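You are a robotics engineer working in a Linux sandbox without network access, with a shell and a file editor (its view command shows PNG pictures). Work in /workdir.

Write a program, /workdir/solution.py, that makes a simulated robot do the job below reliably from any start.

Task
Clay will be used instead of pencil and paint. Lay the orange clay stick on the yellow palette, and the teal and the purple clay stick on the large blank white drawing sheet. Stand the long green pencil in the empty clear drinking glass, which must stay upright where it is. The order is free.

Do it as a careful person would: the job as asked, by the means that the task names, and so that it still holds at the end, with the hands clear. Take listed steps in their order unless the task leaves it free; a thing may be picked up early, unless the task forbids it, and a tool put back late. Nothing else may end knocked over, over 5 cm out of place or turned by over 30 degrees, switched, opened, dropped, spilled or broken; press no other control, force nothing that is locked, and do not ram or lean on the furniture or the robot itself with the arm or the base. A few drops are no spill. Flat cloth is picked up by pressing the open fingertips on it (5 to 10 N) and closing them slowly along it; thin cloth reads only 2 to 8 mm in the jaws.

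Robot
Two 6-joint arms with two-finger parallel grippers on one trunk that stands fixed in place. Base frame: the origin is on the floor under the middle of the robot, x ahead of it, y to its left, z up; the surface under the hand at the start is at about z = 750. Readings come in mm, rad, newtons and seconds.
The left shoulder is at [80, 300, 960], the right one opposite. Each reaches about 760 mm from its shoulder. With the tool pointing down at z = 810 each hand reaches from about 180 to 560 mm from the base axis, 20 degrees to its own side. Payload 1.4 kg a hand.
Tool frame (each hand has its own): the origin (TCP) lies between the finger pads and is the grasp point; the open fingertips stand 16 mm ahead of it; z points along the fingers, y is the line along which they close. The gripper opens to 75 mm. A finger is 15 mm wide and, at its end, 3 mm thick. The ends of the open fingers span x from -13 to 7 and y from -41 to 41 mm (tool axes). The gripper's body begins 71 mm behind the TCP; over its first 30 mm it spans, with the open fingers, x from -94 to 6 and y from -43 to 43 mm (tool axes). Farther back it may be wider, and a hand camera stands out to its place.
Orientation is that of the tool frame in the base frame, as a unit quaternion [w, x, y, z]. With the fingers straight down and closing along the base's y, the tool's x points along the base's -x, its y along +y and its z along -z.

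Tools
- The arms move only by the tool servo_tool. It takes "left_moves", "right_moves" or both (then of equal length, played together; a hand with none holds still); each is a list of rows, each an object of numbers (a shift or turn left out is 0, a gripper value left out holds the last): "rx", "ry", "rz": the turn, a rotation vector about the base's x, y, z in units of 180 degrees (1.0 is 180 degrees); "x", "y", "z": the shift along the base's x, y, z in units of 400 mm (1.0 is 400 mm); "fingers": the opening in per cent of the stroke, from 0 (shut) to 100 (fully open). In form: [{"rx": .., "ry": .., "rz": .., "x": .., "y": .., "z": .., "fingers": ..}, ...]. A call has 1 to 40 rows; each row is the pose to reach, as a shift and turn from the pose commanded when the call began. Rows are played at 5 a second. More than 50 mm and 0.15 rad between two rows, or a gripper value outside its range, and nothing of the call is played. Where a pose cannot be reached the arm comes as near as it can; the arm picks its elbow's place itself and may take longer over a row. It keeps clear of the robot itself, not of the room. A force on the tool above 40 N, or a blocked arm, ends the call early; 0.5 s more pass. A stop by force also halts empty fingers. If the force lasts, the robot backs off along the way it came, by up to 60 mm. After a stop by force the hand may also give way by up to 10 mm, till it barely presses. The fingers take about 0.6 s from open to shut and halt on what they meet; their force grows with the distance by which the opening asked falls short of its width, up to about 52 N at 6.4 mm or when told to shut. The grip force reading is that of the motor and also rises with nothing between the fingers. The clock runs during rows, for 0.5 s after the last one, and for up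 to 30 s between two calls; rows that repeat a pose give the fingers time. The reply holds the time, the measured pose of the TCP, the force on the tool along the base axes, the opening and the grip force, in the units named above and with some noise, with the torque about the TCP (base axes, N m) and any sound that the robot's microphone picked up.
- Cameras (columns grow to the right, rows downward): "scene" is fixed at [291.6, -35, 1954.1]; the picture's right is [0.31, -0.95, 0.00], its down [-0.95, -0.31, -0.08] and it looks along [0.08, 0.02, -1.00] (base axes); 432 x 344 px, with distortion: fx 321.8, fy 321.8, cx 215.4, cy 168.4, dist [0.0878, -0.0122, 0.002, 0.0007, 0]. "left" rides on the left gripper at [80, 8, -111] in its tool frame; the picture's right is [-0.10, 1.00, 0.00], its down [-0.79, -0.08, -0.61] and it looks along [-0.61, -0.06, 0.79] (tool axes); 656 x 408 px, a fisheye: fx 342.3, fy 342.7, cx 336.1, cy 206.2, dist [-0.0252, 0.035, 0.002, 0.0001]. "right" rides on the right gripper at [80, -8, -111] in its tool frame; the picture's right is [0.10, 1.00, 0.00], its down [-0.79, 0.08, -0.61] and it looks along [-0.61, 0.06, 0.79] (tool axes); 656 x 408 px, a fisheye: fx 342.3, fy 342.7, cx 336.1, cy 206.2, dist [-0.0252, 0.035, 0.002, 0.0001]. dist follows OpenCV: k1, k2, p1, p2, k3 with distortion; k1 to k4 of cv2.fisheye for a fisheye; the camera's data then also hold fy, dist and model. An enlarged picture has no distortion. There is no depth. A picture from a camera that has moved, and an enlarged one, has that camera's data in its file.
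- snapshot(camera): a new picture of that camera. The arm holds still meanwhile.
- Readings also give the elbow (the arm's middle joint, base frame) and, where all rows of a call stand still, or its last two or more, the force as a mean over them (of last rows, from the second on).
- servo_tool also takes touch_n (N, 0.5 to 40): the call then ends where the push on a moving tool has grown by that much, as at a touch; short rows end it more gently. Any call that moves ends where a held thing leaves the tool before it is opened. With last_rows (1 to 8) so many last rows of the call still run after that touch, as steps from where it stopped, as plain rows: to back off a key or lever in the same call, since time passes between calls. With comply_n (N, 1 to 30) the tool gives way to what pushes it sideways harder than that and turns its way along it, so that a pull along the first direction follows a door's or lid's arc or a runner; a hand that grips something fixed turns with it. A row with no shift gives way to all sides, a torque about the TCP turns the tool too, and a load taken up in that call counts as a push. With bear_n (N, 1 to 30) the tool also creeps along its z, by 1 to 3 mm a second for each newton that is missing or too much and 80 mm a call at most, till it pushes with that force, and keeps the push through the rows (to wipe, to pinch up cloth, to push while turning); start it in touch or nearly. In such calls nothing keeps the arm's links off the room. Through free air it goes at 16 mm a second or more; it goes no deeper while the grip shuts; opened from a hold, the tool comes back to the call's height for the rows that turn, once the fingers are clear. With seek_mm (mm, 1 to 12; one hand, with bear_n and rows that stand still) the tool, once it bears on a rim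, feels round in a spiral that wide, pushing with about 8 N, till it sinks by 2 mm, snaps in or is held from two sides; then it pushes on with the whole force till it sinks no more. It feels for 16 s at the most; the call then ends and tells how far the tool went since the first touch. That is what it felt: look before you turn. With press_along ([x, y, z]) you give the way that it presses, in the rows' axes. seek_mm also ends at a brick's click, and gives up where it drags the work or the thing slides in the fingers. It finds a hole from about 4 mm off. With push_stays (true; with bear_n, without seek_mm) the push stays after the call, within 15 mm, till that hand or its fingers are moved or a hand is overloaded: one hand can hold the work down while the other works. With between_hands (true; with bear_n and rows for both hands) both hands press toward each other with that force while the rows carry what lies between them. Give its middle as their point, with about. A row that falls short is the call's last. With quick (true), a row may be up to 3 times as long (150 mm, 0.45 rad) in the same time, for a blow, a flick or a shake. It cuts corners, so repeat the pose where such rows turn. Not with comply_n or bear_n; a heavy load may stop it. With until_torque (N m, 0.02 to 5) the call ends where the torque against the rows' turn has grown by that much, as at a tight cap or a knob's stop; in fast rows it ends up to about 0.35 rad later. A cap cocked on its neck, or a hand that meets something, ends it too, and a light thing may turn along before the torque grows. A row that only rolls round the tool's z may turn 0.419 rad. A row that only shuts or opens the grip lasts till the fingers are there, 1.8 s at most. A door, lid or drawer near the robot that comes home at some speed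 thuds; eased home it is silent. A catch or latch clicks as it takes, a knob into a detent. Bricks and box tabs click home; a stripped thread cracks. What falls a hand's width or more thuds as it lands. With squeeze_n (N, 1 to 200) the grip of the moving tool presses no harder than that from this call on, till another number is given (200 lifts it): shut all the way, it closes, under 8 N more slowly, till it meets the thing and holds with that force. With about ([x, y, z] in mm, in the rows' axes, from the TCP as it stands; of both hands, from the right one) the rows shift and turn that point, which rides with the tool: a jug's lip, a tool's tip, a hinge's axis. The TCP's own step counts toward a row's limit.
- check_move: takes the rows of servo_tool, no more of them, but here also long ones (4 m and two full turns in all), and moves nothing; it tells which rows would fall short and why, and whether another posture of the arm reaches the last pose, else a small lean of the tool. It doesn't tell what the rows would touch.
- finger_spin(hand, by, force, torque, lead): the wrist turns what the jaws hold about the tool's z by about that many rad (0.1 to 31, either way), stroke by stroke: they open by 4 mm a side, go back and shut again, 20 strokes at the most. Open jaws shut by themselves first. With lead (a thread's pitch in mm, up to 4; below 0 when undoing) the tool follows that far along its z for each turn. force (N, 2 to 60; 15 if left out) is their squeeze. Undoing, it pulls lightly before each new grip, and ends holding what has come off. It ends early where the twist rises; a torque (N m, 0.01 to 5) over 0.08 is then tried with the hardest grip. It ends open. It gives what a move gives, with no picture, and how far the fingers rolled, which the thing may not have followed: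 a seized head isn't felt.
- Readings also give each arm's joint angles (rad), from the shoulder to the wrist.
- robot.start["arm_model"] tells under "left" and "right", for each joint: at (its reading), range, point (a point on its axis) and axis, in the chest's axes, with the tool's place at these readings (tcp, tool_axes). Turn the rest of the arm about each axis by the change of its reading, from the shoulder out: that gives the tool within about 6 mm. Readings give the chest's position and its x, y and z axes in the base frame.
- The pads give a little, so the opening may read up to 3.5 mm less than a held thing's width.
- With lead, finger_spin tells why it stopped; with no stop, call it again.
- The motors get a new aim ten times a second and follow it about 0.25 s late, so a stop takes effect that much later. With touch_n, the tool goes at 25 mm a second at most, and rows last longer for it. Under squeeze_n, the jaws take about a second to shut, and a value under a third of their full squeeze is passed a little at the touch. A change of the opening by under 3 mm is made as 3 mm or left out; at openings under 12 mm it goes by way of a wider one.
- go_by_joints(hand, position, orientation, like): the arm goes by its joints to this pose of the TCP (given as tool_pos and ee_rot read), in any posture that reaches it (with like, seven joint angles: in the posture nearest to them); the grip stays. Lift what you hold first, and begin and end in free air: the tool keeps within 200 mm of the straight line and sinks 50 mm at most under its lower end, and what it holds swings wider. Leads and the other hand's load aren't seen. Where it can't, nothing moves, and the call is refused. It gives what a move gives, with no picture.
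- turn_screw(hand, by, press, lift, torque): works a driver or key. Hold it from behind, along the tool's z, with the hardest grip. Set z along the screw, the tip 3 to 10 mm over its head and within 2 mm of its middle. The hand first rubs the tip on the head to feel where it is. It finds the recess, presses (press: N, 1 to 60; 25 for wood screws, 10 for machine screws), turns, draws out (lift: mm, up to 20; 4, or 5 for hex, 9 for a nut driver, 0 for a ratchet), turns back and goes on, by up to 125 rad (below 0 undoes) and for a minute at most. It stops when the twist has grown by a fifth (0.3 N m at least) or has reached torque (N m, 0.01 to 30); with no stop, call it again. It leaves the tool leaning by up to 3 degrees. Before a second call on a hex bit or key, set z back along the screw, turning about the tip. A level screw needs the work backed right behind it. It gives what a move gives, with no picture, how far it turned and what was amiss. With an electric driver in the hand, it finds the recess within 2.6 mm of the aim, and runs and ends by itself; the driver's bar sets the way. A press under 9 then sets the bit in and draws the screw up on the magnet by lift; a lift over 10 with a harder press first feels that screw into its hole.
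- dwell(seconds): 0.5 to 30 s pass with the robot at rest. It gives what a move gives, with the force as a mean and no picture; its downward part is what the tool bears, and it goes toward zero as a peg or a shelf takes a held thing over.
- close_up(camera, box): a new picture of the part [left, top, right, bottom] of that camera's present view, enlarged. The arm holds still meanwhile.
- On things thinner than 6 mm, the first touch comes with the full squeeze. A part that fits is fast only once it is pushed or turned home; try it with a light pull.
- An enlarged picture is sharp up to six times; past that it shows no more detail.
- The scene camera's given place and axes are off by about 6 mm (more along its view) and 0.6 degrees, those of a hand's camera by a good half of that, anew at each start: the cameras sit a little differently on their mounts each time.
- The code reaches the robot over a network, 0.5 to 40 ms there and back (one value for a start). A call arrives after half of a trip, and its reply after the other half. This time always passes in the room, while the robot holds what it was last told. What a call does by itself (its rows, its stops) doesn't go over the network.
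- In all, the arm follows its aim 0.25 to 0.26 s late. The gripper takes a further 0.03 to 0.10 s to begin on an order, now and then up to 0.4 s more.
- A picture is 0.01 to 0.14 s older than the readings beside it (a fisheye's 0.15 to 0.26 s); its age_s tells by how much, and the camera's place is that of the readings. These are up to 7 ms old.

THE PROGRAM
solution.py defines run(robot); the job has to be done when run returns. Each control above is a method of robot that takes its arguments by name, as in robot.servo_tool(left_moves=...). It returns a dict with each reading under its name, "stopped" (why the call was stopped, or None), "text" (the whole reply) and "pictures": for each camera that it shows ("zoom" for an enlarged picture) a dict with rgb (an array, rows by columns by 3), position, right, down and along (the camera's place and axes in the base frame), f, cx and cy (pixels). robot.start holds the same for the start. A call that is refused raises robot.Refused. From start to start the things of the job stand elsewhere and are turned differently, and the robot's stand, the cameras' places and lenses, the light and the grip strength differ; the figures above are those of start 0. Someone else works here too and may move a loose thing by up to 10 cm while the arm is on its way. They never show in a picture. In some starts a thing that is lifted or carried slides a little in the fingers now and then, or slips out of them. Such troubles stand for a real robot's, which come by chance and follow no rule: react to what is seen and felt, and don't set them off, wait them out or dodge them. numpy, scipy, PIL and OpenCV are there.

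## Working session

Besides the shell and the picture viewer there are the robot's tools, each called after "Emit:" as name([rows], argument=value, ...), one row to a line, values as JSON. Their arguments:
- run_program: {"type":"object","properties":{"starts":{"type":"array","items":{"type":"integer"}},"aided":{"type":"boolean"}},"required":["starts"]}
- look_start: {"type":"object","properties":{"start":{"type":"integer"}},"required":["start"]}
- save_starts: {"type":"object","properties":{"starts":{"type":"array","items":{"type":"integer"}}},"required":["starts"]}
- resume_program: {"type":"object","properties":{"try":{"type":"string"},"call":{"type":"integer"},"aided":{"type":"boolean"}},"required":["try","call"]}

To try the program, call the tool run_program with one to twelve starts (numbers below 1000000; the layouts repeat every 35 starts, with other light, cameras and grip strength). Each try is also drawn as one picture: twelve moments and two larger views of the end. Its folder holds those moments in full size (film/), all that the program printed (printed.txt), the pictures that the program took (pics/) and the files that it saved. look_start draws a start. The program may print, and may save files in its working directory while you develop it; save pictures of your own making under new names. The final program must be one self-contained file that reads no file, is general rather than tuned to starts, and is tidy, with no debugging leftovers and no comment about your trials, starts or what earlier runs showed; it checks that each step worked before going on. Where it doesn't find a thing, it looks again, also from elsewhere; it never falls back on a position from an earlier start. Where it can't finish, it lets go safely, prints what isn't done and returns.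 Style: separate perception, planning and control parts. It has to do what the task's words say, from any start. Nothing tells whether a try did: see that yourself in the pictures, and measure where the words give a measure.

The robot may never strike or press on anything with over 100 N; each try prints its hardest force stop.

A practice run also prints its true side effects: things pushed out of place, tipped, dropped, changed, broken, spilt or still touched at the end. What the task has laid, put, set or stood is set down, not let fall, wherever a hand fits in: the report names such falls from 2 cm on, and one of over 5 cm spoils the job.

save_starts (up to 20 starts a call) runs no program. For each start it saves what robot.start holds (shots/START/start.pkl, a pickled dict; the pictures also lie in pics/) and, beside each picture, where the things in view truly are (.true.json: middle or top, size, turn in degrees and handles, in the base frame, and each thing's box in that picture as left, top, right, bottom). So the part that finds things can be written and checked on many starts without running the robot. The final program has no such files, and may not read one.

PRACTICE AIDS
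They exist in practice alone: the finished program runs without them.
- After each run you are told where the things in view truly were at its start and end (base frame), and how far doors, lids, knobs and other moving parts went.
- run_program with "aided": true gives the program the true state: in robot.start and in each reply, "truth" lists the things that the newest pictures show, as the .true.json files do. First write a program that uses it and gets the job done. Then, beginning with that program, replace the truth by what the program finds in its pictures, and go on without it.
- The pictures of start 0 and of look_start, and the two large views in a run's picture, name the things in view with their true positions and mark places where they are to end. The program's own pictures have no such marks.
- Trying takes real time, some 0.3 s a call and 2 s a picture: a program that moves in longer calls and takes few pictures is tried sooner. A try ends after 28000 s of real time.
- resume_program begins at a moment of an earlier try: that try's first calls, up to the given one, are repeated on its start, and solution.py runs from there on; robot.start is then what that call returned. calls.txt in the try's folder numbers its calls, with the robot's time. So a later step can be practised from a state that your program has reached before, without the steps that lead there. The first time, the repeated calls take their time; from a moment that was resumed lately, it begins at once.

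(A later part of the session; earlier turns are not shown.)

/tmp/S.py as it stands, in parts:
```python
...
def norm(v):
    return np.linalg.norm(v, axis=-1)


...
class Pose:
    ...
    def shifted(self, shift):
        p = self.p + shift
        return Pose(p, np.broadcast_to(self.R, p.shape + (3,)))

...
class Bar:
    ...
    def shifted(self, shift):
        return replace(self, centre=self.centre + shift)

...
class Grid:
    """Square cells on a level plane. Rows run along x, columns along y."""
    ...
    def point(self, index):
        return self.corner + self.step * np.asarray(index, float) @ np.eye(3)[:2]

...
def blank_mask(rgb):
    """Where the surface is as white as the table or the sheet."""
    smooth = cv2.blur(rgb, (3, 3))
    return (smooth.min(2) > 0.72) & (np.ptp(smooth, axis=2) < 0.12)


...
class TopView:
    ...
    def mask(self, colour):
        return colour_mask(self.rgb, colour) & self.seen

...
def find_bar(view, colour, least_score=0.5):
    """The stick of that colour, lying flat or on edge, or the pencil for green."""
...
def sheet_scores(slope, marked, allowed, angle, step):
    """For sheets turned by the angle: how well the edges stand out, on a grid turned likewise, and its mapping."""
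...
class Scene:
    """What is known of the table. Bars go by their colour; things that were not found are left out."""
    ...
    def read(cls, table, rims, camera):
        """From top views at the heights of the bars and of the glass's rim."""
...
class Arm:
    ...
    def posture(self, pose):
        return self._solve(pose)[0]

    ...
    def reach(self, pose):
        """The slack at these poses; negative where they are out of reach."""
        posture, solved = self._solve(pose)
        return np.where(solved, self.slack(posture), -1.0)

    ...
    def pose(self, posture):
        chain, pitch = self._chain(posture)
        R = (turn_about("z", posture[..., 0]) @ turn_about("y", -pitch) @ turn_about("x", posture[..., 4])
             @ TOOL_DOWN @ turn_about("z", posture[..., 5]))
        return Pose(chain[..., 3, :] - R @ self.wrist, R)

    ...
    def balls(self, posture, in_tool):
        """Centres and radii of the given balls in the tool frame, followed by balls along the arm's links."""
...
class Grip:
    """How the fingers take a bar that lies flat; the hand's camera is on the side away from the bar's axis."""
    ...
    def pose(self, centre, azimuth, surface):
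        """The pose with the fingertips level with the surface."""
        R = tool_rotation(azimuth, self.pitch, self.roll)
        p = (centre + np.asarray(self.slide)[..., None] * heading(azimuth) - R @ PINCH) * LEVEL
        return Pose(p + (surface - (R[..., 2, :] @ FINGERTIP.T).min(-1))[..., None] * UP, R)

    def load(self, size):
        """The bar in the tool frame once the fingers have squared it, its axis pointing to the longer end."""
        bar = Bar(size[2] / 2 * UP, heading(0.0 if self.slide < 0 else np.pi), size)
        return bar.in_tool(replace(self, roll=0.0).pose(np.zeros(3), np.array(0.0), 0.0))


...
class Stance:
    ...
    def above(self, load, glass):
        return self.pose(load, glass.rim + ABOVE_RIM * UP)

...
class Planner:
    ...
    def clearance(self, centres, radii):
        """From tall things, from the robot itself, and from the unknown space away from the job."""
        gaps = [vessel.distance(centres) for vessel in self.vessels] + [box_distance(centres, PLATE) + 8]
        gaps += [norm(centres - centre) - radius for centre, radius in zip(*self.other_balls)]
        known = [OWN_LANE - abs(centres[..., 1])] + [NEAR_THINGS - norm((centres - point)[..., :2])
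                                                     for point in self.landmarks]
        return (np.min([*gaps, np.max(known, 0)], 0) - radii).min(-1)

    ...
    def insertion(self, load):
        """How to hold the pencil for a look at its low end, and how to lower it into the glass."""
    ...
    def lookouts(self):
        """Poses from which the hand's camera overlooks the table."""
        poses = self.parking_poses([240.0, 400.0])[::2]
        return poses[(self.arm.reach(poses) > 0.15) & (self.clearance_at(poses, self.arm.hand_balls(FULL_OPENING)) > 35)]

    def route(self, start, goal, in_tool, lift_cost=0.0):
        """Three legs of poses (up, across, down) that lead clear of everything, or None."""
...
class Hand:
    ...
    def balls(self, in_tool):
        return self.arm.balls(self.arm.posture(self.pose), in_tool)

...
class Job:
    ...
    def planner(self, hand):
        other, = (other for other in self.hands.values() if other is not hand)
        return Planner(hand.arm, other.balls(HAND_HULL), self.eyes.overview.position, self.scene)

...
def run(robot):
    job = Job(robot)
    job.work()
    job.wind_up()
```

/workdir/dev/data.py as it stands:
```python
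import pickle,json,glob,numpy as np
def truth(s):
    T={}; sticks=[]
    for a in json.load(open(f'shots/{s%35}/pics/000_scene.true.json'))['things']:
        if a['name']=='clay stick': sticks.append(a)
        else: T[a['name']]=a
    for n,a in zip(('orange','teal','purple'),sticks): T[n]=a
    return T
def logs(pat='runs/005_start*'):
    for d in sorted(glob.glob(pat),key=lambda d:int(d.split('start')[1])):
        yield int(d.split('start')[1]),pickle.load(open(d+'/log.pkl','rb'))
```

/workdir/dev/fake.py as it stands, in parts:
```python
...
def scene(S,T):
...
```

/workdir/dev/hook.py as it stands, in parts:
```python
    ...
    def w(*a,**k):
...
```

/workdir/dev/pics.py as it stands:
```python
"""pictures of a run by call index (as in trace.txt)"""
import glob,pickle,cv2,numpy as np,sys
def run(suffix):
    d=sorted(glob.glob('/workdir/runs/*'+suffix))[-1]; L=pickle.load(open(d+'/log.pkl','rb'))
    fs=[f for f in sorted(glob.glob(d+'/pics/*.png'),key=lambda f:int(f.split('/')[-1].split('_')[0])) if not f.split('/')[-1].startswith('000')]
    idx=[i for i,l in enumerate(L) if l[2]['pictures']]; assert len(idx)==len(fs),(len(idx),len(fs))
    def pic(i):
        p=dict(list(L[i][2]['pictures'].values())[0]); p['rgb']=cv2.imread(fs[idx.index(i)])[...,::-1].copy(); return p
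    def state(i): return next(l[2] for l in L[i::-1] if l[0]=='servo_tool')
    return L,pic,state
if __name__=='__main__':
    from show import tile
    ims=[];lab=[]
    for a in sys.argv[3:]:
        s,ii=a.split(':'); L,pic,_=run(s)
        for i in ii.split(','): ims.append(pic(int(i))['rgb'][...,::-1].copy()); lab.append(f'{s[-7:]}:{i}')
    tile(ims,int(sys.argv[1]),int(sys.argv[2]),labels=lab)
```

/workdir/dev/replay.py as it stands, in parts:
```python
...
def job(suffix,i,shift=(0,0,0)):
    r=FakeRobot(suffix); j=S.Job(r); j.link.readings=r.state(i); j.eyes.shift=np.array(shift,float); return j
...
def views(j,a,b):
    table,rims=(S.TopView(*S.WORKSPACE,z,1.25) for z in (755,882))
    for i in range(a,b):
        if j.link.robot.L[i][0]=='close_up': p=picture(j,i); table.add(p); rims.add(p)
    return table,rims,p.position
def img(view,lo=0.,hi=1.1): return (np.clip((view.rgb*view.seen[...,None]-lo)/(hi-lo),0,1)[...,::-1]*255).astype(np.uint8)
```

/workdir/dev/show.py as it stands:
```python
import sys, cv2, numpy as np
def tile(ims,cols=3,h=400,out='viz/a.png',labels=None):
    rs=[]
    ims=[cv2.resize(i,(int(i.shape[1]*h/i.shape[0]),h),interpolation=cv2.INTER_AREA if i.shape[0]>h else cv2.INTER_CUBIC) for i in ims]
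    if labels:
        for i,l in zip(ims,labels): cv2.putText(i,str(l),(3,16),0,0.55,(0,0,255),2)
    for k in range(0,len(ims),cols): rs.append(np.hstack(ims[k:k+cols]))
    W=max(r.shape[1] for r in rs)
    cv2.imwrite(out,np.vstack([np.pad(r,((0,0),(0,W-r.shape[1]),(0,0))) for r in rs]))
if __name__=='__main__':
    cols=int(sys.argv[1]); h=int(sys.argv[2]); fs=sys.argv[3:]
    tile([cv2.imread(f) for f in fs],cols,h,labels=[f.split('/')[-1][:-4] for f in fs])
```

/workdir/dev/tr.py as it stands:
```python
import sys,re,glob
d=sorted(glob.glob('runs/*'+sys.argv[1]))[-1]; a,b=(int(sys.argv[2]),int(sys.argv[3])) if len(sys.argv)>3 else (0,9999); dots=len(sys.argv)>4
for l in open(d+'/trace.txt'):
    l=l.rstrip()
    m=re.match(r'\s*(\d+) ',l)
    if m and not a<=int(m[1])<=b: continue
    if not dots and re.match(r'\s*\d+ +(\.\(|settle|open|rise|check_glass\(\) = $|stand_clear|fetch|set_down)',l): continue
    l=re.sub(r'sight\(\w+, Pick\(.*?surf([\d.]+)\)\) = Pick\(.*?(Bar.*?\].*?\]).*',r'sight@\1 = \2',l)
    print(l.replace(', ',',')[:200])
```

View /workdir/viz/a.png

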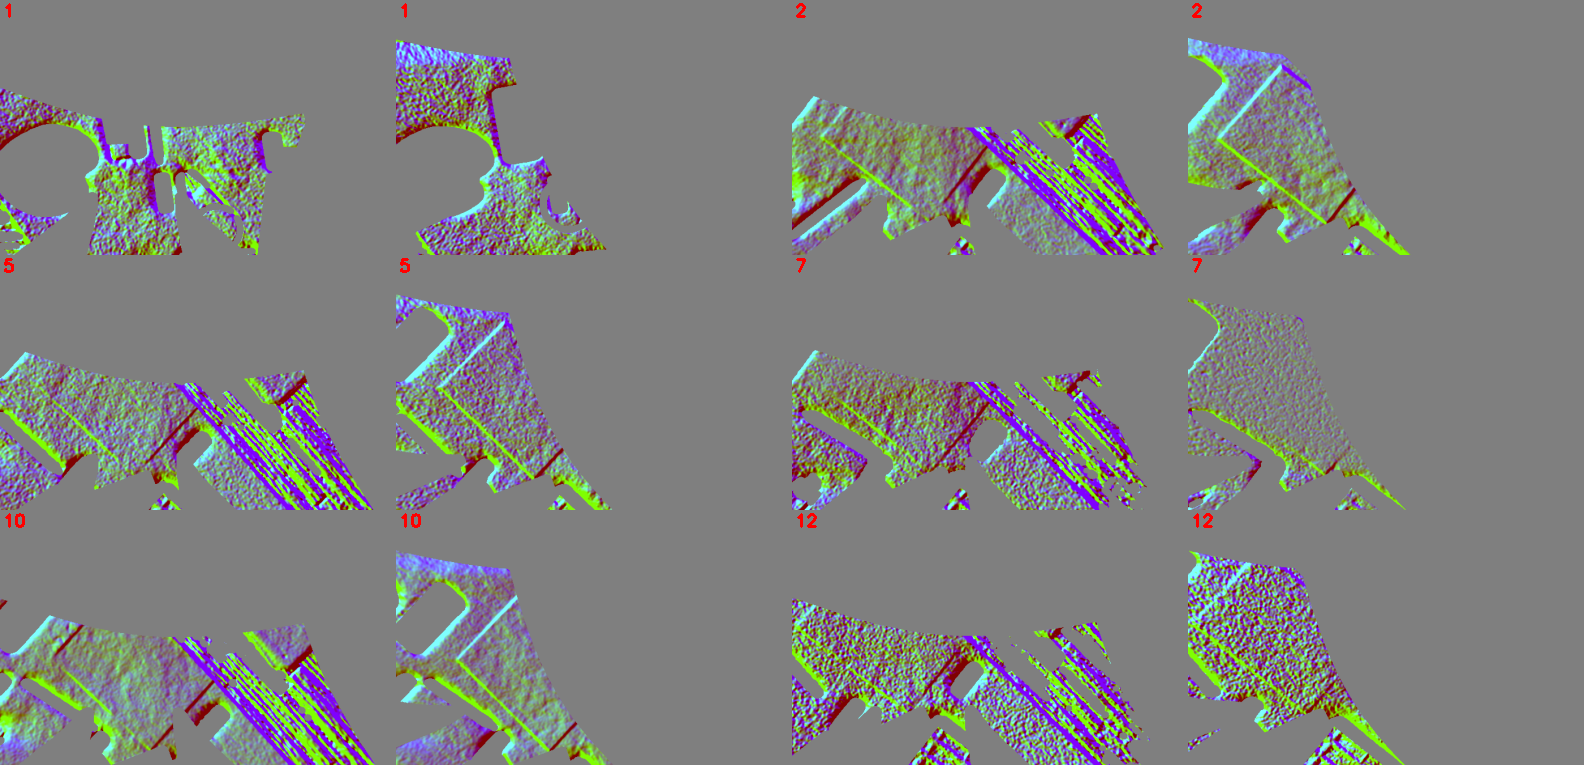

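```bash
cd /workdir && cat > dev/t_sheet.py <<'E'
import sys,glob,re; sys.path[:0]=['/workdir/dev']
from replay import *
from data import truth
from multiprocessing import Pool
def scores(view,among,true):
    grid=S.Grid(view.grid.corner*S.LEVEL+750*S.UP,2*view.step)
    slope,marked=cv2.blur(view.slope,(3,3))[::2,::2],(view.seen&~S.blank_mask(view.rgb))[::2,::2]
    pts=grid.point(np.moveaxis(np.indices(marked.shape),0,-1)); d=S.norm((pts-true)*S.LEVEL); al=S.norm((pts-among)*S.LEVEL)<380
    o=[]
    for allowed in (al&(d<50),al&(d>70)):
        o.append(max(S.sheet_scores(slope,marked,allowed,a,grid.step)[0].max() for a in np.radians(np.arange(0,180,1.5))))
    return o
def one(d):
    n=int(d.split('start')[1]); suf=d.split('/')[-1]; tr=open(d+'/trace.txt').read()
    m=re.search(r'(\d+) survey\(\)(?:.|\n)*?\n *(\d+)  =  (or|te|pu|gr)',tr)
    if not m: return ''
    j=job(suf,int(m[2])); t,r,cam=views(j,int(m[1]),int(m[2])); T=truth(n%35)
    among=np.mean([T[k]['centre'] for k in ('orange','teal','purple','pencil','water glass')],0)
    return '%s %.2f/%.2f'%(suf,*scores(t,among,np.array(T['drawing sheet']['centre'])))
if __name__=='__main__':
    print('  '.join(Pool(4).map(one,sorted(sum([glob.glob(f'/workdir/runs/{p}*') for p in sys.argv[1:]],[])))))
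E
nproc; time OMP_NUM_THREADS=1 python dev/t_sheet.py 006 007 008 009
```

```text
2
006_start3 0.46/0.26    007_start10 0.60/0.22  007_start21 0.33/0.18  007_start22 0.35/0.14  007_start34 0.44/0.22  008_start35 0.11/0.20  008_start37 0.55/0.24  008_start45 0.53/0.23  008_start56 0.46/0.27  008_start57 0.06/0.12  008_start69 0.29/0.19  009_start13 0.65/0.25  009_start3 0.45/0.25  009_start34 0.41/0.21  009_start57 0.06/0.12
real	0m33.953s
user	1m5.233s
sys	0m1.588s
```

```bash
cd /workdir && python dev/tr.py 008_start35 | grep -E ' =  (or|te|pu|gr)|!!|travel\(right' | cut -c1-170; cat > /tmp/a.py <<'E'
import sys,re; sys.path[:0]=['/workdir/dev']
from replay import *
from show import tile
ims=[]
for suf in ('008_start35','008_start69'):
    tr=open(f'/workdir/runs/{suf}/trace.txt').read(); m=re.search(r'(\d+) survey\(\)(?:.|\n)*?\n *(\d+)  =  (or|te|pu|gr)',tr)
    j=job(suf,12); t,r,cam=views(j,int(m[1]),int(m[2]))
    sl=(np.clip(np.dstack([t.slope/0.004,0*t.slope[...,:1]])+.5,0,1)*255).astype(np.uint8)
    ims+=[img(t,.8,1.1)[:500,300:1000],sl[:500,300:1000]]
tile(ims,2,400)
E
python /tmp/a.py
```

```text
 22  =  or[473.0,-202.0] te[589.0,24.0] pu[521.0,280.0] gr[488.0,-56.0] pa[297.0,-351.0] sh[568.0,325.0] V[526.2,-165.0] V[574.2,-414.7] stands=False
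 64  =  or[469.0,-213.0] te[584.0,325.0] pu[516.0,269.0] gr[483.0,-67.0] pa[292.0,-362.0] sh[395.0,12.0] V[521.2,-176.2] V[569.0,-426.3] stands=False
109  =  or[467.0,-213.0] te[583.0,326.0] pu[424.0,59.0] gr[482.0,-66.0] pa[291.0,-361.0] sh[394.0,14.0] V[520.0,-175.0] V[568.7,-425.6] stands=False
153  =  or[470.0,-208.0] te[381.0,1.0] pu[424.0,59.0] gr[484.0,-62.0] pa[294.0,-356.0] sh[397.0,18.0] V[522.5,-170.0] V[569.6,-420.5] stands=False
154  travel(right,P[428.6,-173.0,845.9]tilt24)
158  !! the orange clay stick lies elsewhere than expected
165  =  or[473.0,-190.0] te[384.0,19.0] pu[427.0,77.0] gr[487.0,-43.0] pa[296.0,-338.0] sh[399.0,36.0] V[525.0,-152.5] V[573.1,-402.6] stands=False
166  travel(right,P[431.7,-154.5,845.9]tilt24)
186  travel(right,P[292.2,-315.4,813.9]tilt24)
207  =  or[285.0,-342.0] te[384.0,16.0] pu[426.0,74.0] gr[487.0,-46.0] pa[295.0,-343.0] sh[399.0,36.0] V[525.0,-155.0] V[573.2,-406.0] stands=False
208  travel(right,P[409.9,-121.2,838.1]tilt33)
228  travel(right,P[474.5,-171.0,1073.7]tilt67)
229    !! a move was stopped: stopped in row 6 (right hand): the held thing left the tool; the commanded pose is now the measured one
229   !! a move was stopped: stopped in row 6 (right hand): the held thing left the tool; the commanded pose is now the measured one
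229  !! a move was stopped: stopped in row 6 (right hand): the held thing left the tool; the commanded pose is now the measured one
237  =  or[298.0,-341.0] te[397.0,17.0] pu[439.0,75.0] gr[475.0,-69.0] pa[308.0,-342.0] sh[409.0,36.0] V[537.5,-153.8] V[586.0,-404.6] stands=False
238  travel(right,P[403.6,-148.7,838.6]tilt32)
260  travel(right,P[473.9,-172.8,1075.5]tilt67)
300  =  or[298.0,-343.0] te[397.0,16.0] pu[440.0,73.0] pa[308.0,-344.0] sh[409.0,34.0] V[538.8,-156.2] V[586.2,-406.3] stands=True
```

View /workdir/viz/a.png

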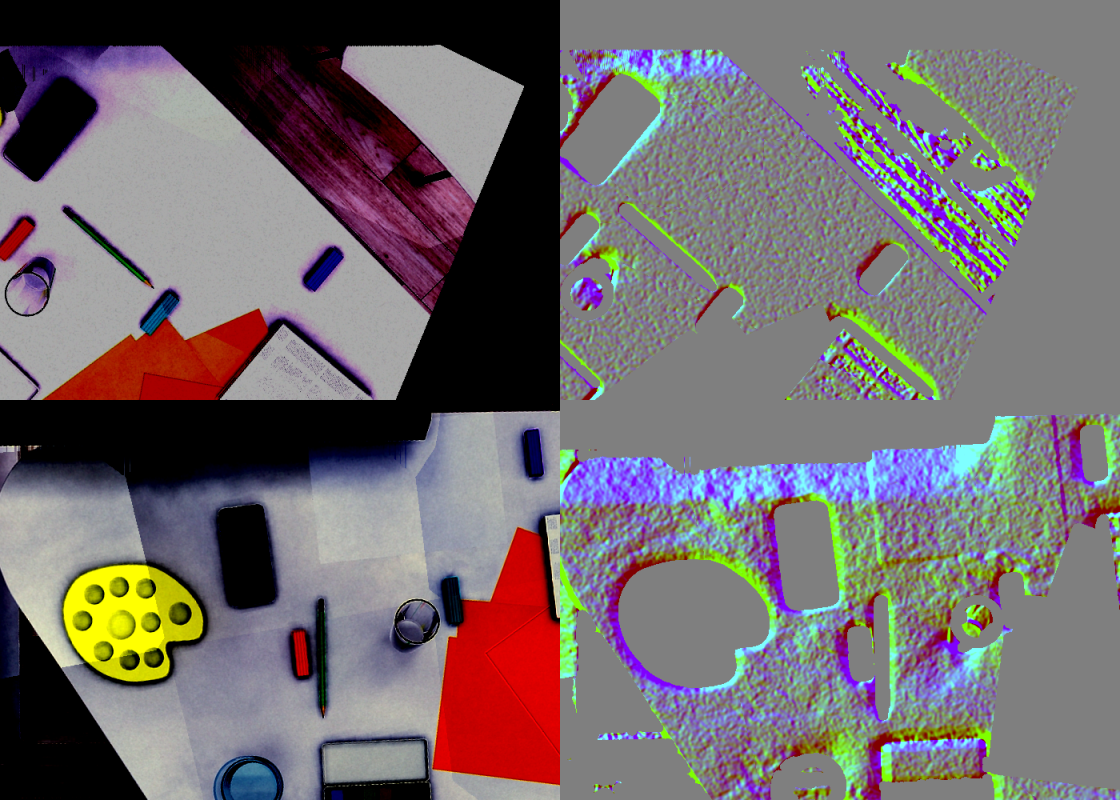

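```bash
cd /workdir
cat > /tmp/a.py <<'E'
import sys,re; sys.path[:0]=['/workdir/dev']
from replay import *
from show import tile
ims=[]
j=job('008_start37',56); t,r,cam=views(j,50,56)
b=S.find_bar(t,'orange'); print(b)
im=img(t); im[t.mask('orange')]//=2
ims+=[img(t)[:,150:800],im[200:400,200:450]]
tile(ims,2,600)
E
python /tmp/a.py;  python dev/tr.py 008_start45 | grep -B3 -E '!!' | cut -c1-200
```

```text
Bar(centre=array([831.31038915, 219.02141402, 755.        ]), axis=array([0.68754152, 0.72614506, 0.        ]), size=(70.0, 19.0, 10.0))
164  touch_down(P[506.1,-74.9,765.9]tilt40,4.5)
174   = -3.8
174  sight(right,Pick(green,right,cost19.5,c46,Bar[539.0,-12.1,752.7][0.46,0.89,0.0],s-62 p40 r0 o34 surf745.3))
175   !! the pencil is not where it was
175  !! the pencil is not where it was
--
193  touch_down(P[505.1,-74.5,765.7]tilt40,4.5)
202   = -3.4
202  sight(right,Pick(green,right,cost19.5,c46,Bar[538.0,-11.8,752.5][0.46,0.89,0.0],s-62 p40 r0 o34 surf745.5))
203   !! the pencil is not where it was
203  !! the pencil is not where it was
```

View /workdir/viz/a.png

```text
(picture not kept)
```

```bash
cd /workdir
python dev/tr.py 008_start37 62 81 d | cut -c1-130; cat > /tmp/a.py <<'E'
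import sys,re; sys.path[:0]=['/workdir/dev']
from replay import *
j=job('008_start37',174,(4,9,0)); t,r,cam=views(j,148,154); j.scene=S.Scene.read(t,r,cam); j.link.readings=j.link.robot.state(174)
h=j.hands['right']; h.load=S.Grip(62,np.radians(-12),0,34).load(S.PENCIL_SIZE); P=j.planner(h); plan=P.insertion(h.load)
goal=plan.look.above(h.load,j.scene.glass).shifted(15*S.UP); a=h.arm
print(h.pose.p,goal.p,np.degrees(a.posture(h.pose)).round(),np.degrees(a.posture(goal)).round(),a.reach(h.pose),a.reach(goal),plan.cost)
why=[]
def risk(poses,in_tool):
    sl,po=a.reach(poses),a.posture(poses)
    c=P.clearance(*a.balls(po,in_tool)); why.append((round(sl.min(),2),round(abs(np.diff(po,axis=0)).max(),2),round(c.min()),int(c.argmin()),int(sl.argmin()),round(c[0]),round(c[-1]))); return np.inf
P.route_risk=risk; P.route(h.pose,goal,h.outline,4.)
print(sorted(why,key=lambda w:-w[0])[:6]); print(sorted(why,key=lambda w:-w[2])[:6])
E
python /tmp/a.py | sed 's/np.float64//g'
```

```text
 62  sight@753.8 = Bar[588.0,10.5,763.5][0.78,-0.63,0.0]
 63  touch_down(P[575.3,20.8,775.8]tilt32,4.5)
 63   settle(P[575.3,20.8,785.8]tilt32,3.5)
 63    .(P[575.3,20.8,785.8]tilt32,8.0) =  err[-1.6,-0.6,-6.2] at z779.6 F[3.7,-0.4,0.7] gap 43.9
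 64    .(P[575.3,20.8,785.8]tilt32,8.0) =  err[-3.4,1.9,-9.7] at z776.1 F[-2.7,1.7,-0.3] gap 43.9
 65    .(P[575.3,20.8,785.8]tilt32,8.0) =  err[-1.1,0.7,-3.6] at z782.2 F[1.1,0.0,-2.3] gap 43.9
 66    .(P[575.3,20.8,785.8]tilt32,8.0) =  err[2.6,-1.4,4.0] at z789.8 F[6.9,-2.9,-1.5] gap 43.9
 67   .(P[576.6,20.1,786.8]tilt32,8.0) =  err[-0.1,0.2,0.9] at z787.7 F[7.5,-3.9,-1.2] gap 43.9
 68   .(P[575.9,20.5,784.7]tilt33,8.0) =  err[0.2,-1.0,1.5] at z786.2 F[3.4,-1.7,0.3] gap 43.9
 69   .(P[575.7,20.1,783.2]tilt33,8.0) =  err[0.0,0.1,1.1] at z784.3 F[9.4,-3.9,-1.9] gap 43.9
 70   .(P[575.5,20.5,781.3]tilt33,8.0) =  err[0.4,-0.7,2.0] at z783.3 F[9.6,-4.9,-0.9] gap 43.9
 71   .(P[575.9,19.8,780.3]tilt33,8.0) =  err[0.6,0.8,2.2] at z782.5 F[1.7,-0.8,-0.3] gap 43.9
 72   .(P[576.5,20.6,779.5]tilt33,8.0) =  err[1.1,-0.6,2.7] at z782.2 F[2.0,-1.3,0.3] gap 43.9
 73   .(P[577.6,20.0,779.2]tilt33,8.0) =  err[0.3,-0.2,2.2] at z781.4 F[3.6,-1.7,-0.1] gap 43.9
 74   .(P[577.9,19.8,790.5]tilt33,8.0) =  err[-1.4,1.6,-9.3] at z781.2 F[-2.5,0.5,-0.5] gap 43.9
 75   = 5.6
 75  sight@764.1 = Bar[586.1,17.1,767.7][0.78,-0.62,0.0]
 76  recalibrate([-6.4,3.6,12.7]) =
 76  rise_to(782.4)
 76   .(P[576.5,21.4,783.2]tilt33,8.0) =  err[-0.8,-0.5,-1.8] at z781.4 F[2.0,-0.5,-1.6] gap 43.9
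 77   .(P[575.7,20.9,783.4]tilt33,8.0) =  err[-1.4,1.0,-2.4] at z781.0 F[0.5,-0.8,-1.9] gap 43.9
 78   .(P[574.3,21.9,783.0]tilt33,8.0) =  err[-0.1,-0.8,-0.5] at z782.5 F[3.8,-1.3,-2.6] gap 43.9
 79  grip(Bar[-2.0,0.0,15.8][-0.85,0.0,0.53])
 80   !! a move was stopped: stopped in row 1 (left hand): the held thing left the tool; the commanded pose is now the measured on
 80  !! a move was stopped: stopped in row 1 (left hand): the held thing left the tool; the commanded pose is now the measured one
 80 open(12.0) =  gap 12.1
 81 settle(P[575.3,22.4,824.3]tilt33,7)
 81  .(P[575.3,22.4,824.3]tilt33,8.0) =  err[-3.4,2.2,-12.2] at z812.1 F[-1.2,0.4,-3.1] gap 12.1
[515.6  -9.7 814.6] [ 515.95793647 -161.78384662 1083.8525858 ] [ 41. -25.  32. -14. -13. -88.] [  3. -85.  94. -80.  48. -14.] 0.25850886288211933 0.5542392815195529 0.7391262269316177
[((0.26), (0.11), -28, 19, 0, 51, 43), ((0.26), (0.12), -27, 17, 0, 51, 43), ((0.26), (0.18), -30, 13, 0, 51, 43), ((0.26), (0.05), -1, 27, 0, 51, 43), ((0.26), (0.06), 0, 27, 0, 51, 43), ((0.26), (0.17), -32, 12, 0, 51, 43)]
[((-1.0), (0.39), 43, 38, 2, 51, 43), ((-1.0), (0.38), 43, 38, 2, 51, 43), ((-1.0), (0.38), 43, 30, 3, 51, 43), ((-1.0), (0.38), 43, 38, 2, 51, 43), ((-1.0), (0.38), 43, 38, 2, 51, 43), ((-1.0), (0.38), 43, 38, 2, 51, 43)]
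```

```bash
cd /workdir && python dev/tr.py 008_start37 105 121 d | cut -c1-120; cat > /tmp/a.py <<'E'
import sys; sys.path[:0]=['/workdir/dev']
from pics import run
from show import tile
ims=[]
for s,ii in (('008_start37',(62,75,116)),('008_start45',(163,174))):
    L,pic,_=run(s); ims+=[pic(i)['rgb'][60:260,230:440,::-1].copy() for i in ii]
tile(ims,5,260)
E
python /tmp/a.py
```

```text
105  sight@755.3 = Bar[584.9,13.2,765.5][0.76,-0.65,0.0]
106  touch_down(P[577.8,19.3,777.3]tilt40,4.5)
106   settle(P[577.8,19.3,787.3]tilt40,3.5)
106    .(P[577.8,19.3,787.3]tilt40,8.0) =  err[0.6,-2.8,-0.3] at z787.0 F[2.5,-1.6,0.3] gap 44.3
107   .(P[578.1,17.9,784.0]tilt40,8.0) =  err[-1.1,0.1,-0.3] at z783.7 F[1.2,-1.0,0.1] gap 44.3
108   .(P[577.4,18.7,780.7]tilt39,8.0) =  err[1.2,-0.8,3.1] at z783.8 F[-4.1,2.2,1.9] gap 44.3
109   .(P[578.6,17.9,780.8]tilt40,8.0) =  err[-0.1,-0.1,0.1] at z780.9 F[-1.5,0.7,2.0] gap 44.3
110   .(P[578.2,18.6,777.9]tilt40,8.0) =  err[0.7,-0.4,1.2] at z779.1 F[0.1,0.0,2.8] gap 44.3
111   .(P[578.4,18.8,776.1]tilt40,8.0) =  err[-0.1,-0.5,0.1] at z776.2 F[0.5,-0.7,2.8] gap 44.3
112   .(P[578.1,18.8,773.2]tilt40,8.0) =  err[0.1,-0.1,1.4] at z774.6 F[0.1,-0.4,2.2] gap 44.3
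113   .(P[578.0,19.0,771.6]tilt40,8.0) =  err[0.3,-0.3,2.8] at z774.4 F[0.0,-0.7,4.2] gap 44.3
114   .(P[578.3,18.7,771.4]tilt40,8.0) =  err[-0.1,0.0,2.7] at z774.1 F[-1.1,-0.2,5.1] gap 44.3
115   .(P[578.2,18.7,779.6]tilt40,8.0) =  err[0.1,0.0,-5.0] at z774.6 F[0.7,-0.1,2.3] gap 44.3
116   = -3.2
116  sight@757.3 = Bar[587.0,17.1,766.0][0.76,-0.65,0.0]
117  recalibrate([-9.2,15.2,11.0]) =
117  rise_to(775.1)
117   .(P[578.3,18.7,776.6]tilt40,8.0) =  err[0.0,0.0,-1.9] at z774.7 F[0.5,-0.8,2.3] gap 44.3
118   .(P[578.3,18.7,776.7]tilt40,8.0) =  err[0.0,0.0,-1.7] at z775.0 F[1.2,-0.8,1.1] gap 44.3
119   .(P[578.3,18.7,777.0]tilt40,8.0) =  err[0.0,0.0,-1.9] at z775.1 F[1.8,-1.0,1.7] gap 44.3
120  grip(Bar[1.7,0.0,14.0][0.77,0.0,-0.64]) =  gap 17.6 F 5.3
```

View /workdir/viz/a.png

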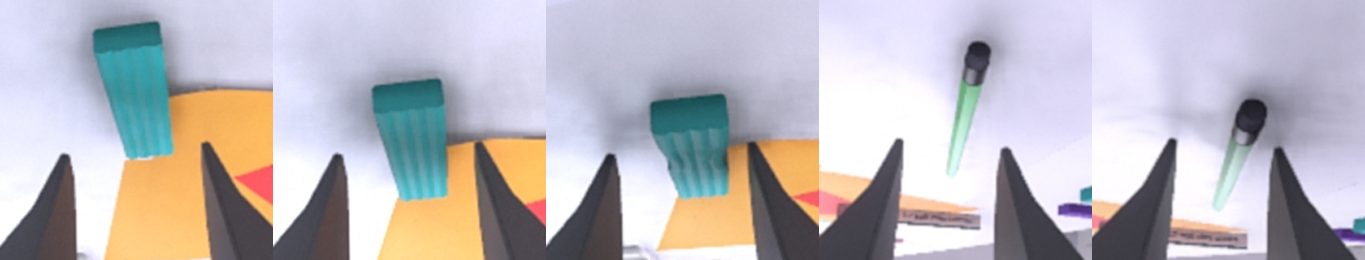

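```bash
cd /workdir && cat > dev/t_touch.py <<'E'
import sys,glob,re
for d in sorted(sum([glob.glob(f'/workdir/runs/{p}*') for p in sys.argv[1:]],[])):
    L=open(d+'/trace.txt').read().split('\n'); o=[]
    for i,l in enumerate(L):
        m=re.match(r' *\d+( +)touch_down\(P\[.*?\]tilt(\d+), ([\d.]+)',l)
        if not m: continue
        fz=[]; h=None
        for k in L[i+1:]:
            if re.match(r' *\d+'+m[1]+r' +(= |!!)',k) and len(re.match(r' *\d+( +)',k)[1])<=len(m[1])+1: h=k.split()[-1]; break
            f=re.search(r'F\[(.*?), (.*?), (.*?)\]',k)
            if f and len(re.match(r' *\d+( +)',k)[1])==len(m[1])+1: fz.append(float(f[3]))
        o.append(f"{'g' if m[3]=='4.5' else 's'}{h}:{fz[-2] if len(fz)>1 else None}")
    print(d[-7:],' '.join(o[:12]))
E
python dev/t_touch.py 006 007 008
```

```text
_start3 
_start0 
start10 g1.6:2.4 s2.7:3.6 g5.4:4.2 g0.2:3.6 s6.8:5.7 g-2.1:5.0 s-1.9:6.6 g-2.3:4.5 g-2.5:5.2 g-2.4:3.8 g-2.5:5.0 g-2.6:4.9
start21 g0.8:4.2 s1.8:4.6 g8.8:5.3 g8.9:7.6 g8.9:5.9 g9.3:5.9 g9.2:6.4 g8.8:6.2 g8.8:6.9 g8.8:7.0 g8.9:8.8 g9.2:6.7
start22 g1.5:6.1 s1.9:7.0 g-4.1:7.0 s-1.9:10.7 g-4.3:6.5 s2.1:3.8
start34 g3.4:4.7 s-0.2:5.3 g1.2:6.9 s2.9:2.5 g9.4:15.1 s3.3:16.3 g6.8:15.0 g7.1:15.0 g6.8:16.6 g6.7:16.5 g6.8:16.2 g7.4:13.9
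start35 g1.3:3.8 s2.7:4.0 g0.6:5.9 s1.3:4.5 g0.4:4.6 s3.0:3.7 g-3.3:6.8 s-3.9:5.5 g2.0:7.5 g-1.1:6.6 s-17.6:2.8
start37 g-3.0:3.2 s1.8:5.7 g5.6:-0.1 g-3.2:5.1 s6.1:5.6 g2.9:4.2 s1.1:3.1
start45 g1.3:4.6 s2.1:2.6 g3.5:3.8 s3.0:3.6 g2.4:7.8 s-2.6:4.8 g-3.8:4.7 g-3.4:3.5 g-1.1:5.3 s-11.1:3.0
start56 g-1.1:4.2 s1.6:3.1 g-0.6:4.7 s8.1:6.6 g3.1:4.5 s10.6:5.1
start57 g3.0:8.1 s0.9:2.2 g-6.6:11.8 g-0.4:9.7 s-15.2:3.3
start69 g6.8:10.3 s3.0:8.8 g-0.1:4.3 s3.1:4.0 g6.0:12.8 s3.8:13.6 g4.1:12.0 g-2.5:7.8 g-2.8:9.9 s-7.7:3.5
```

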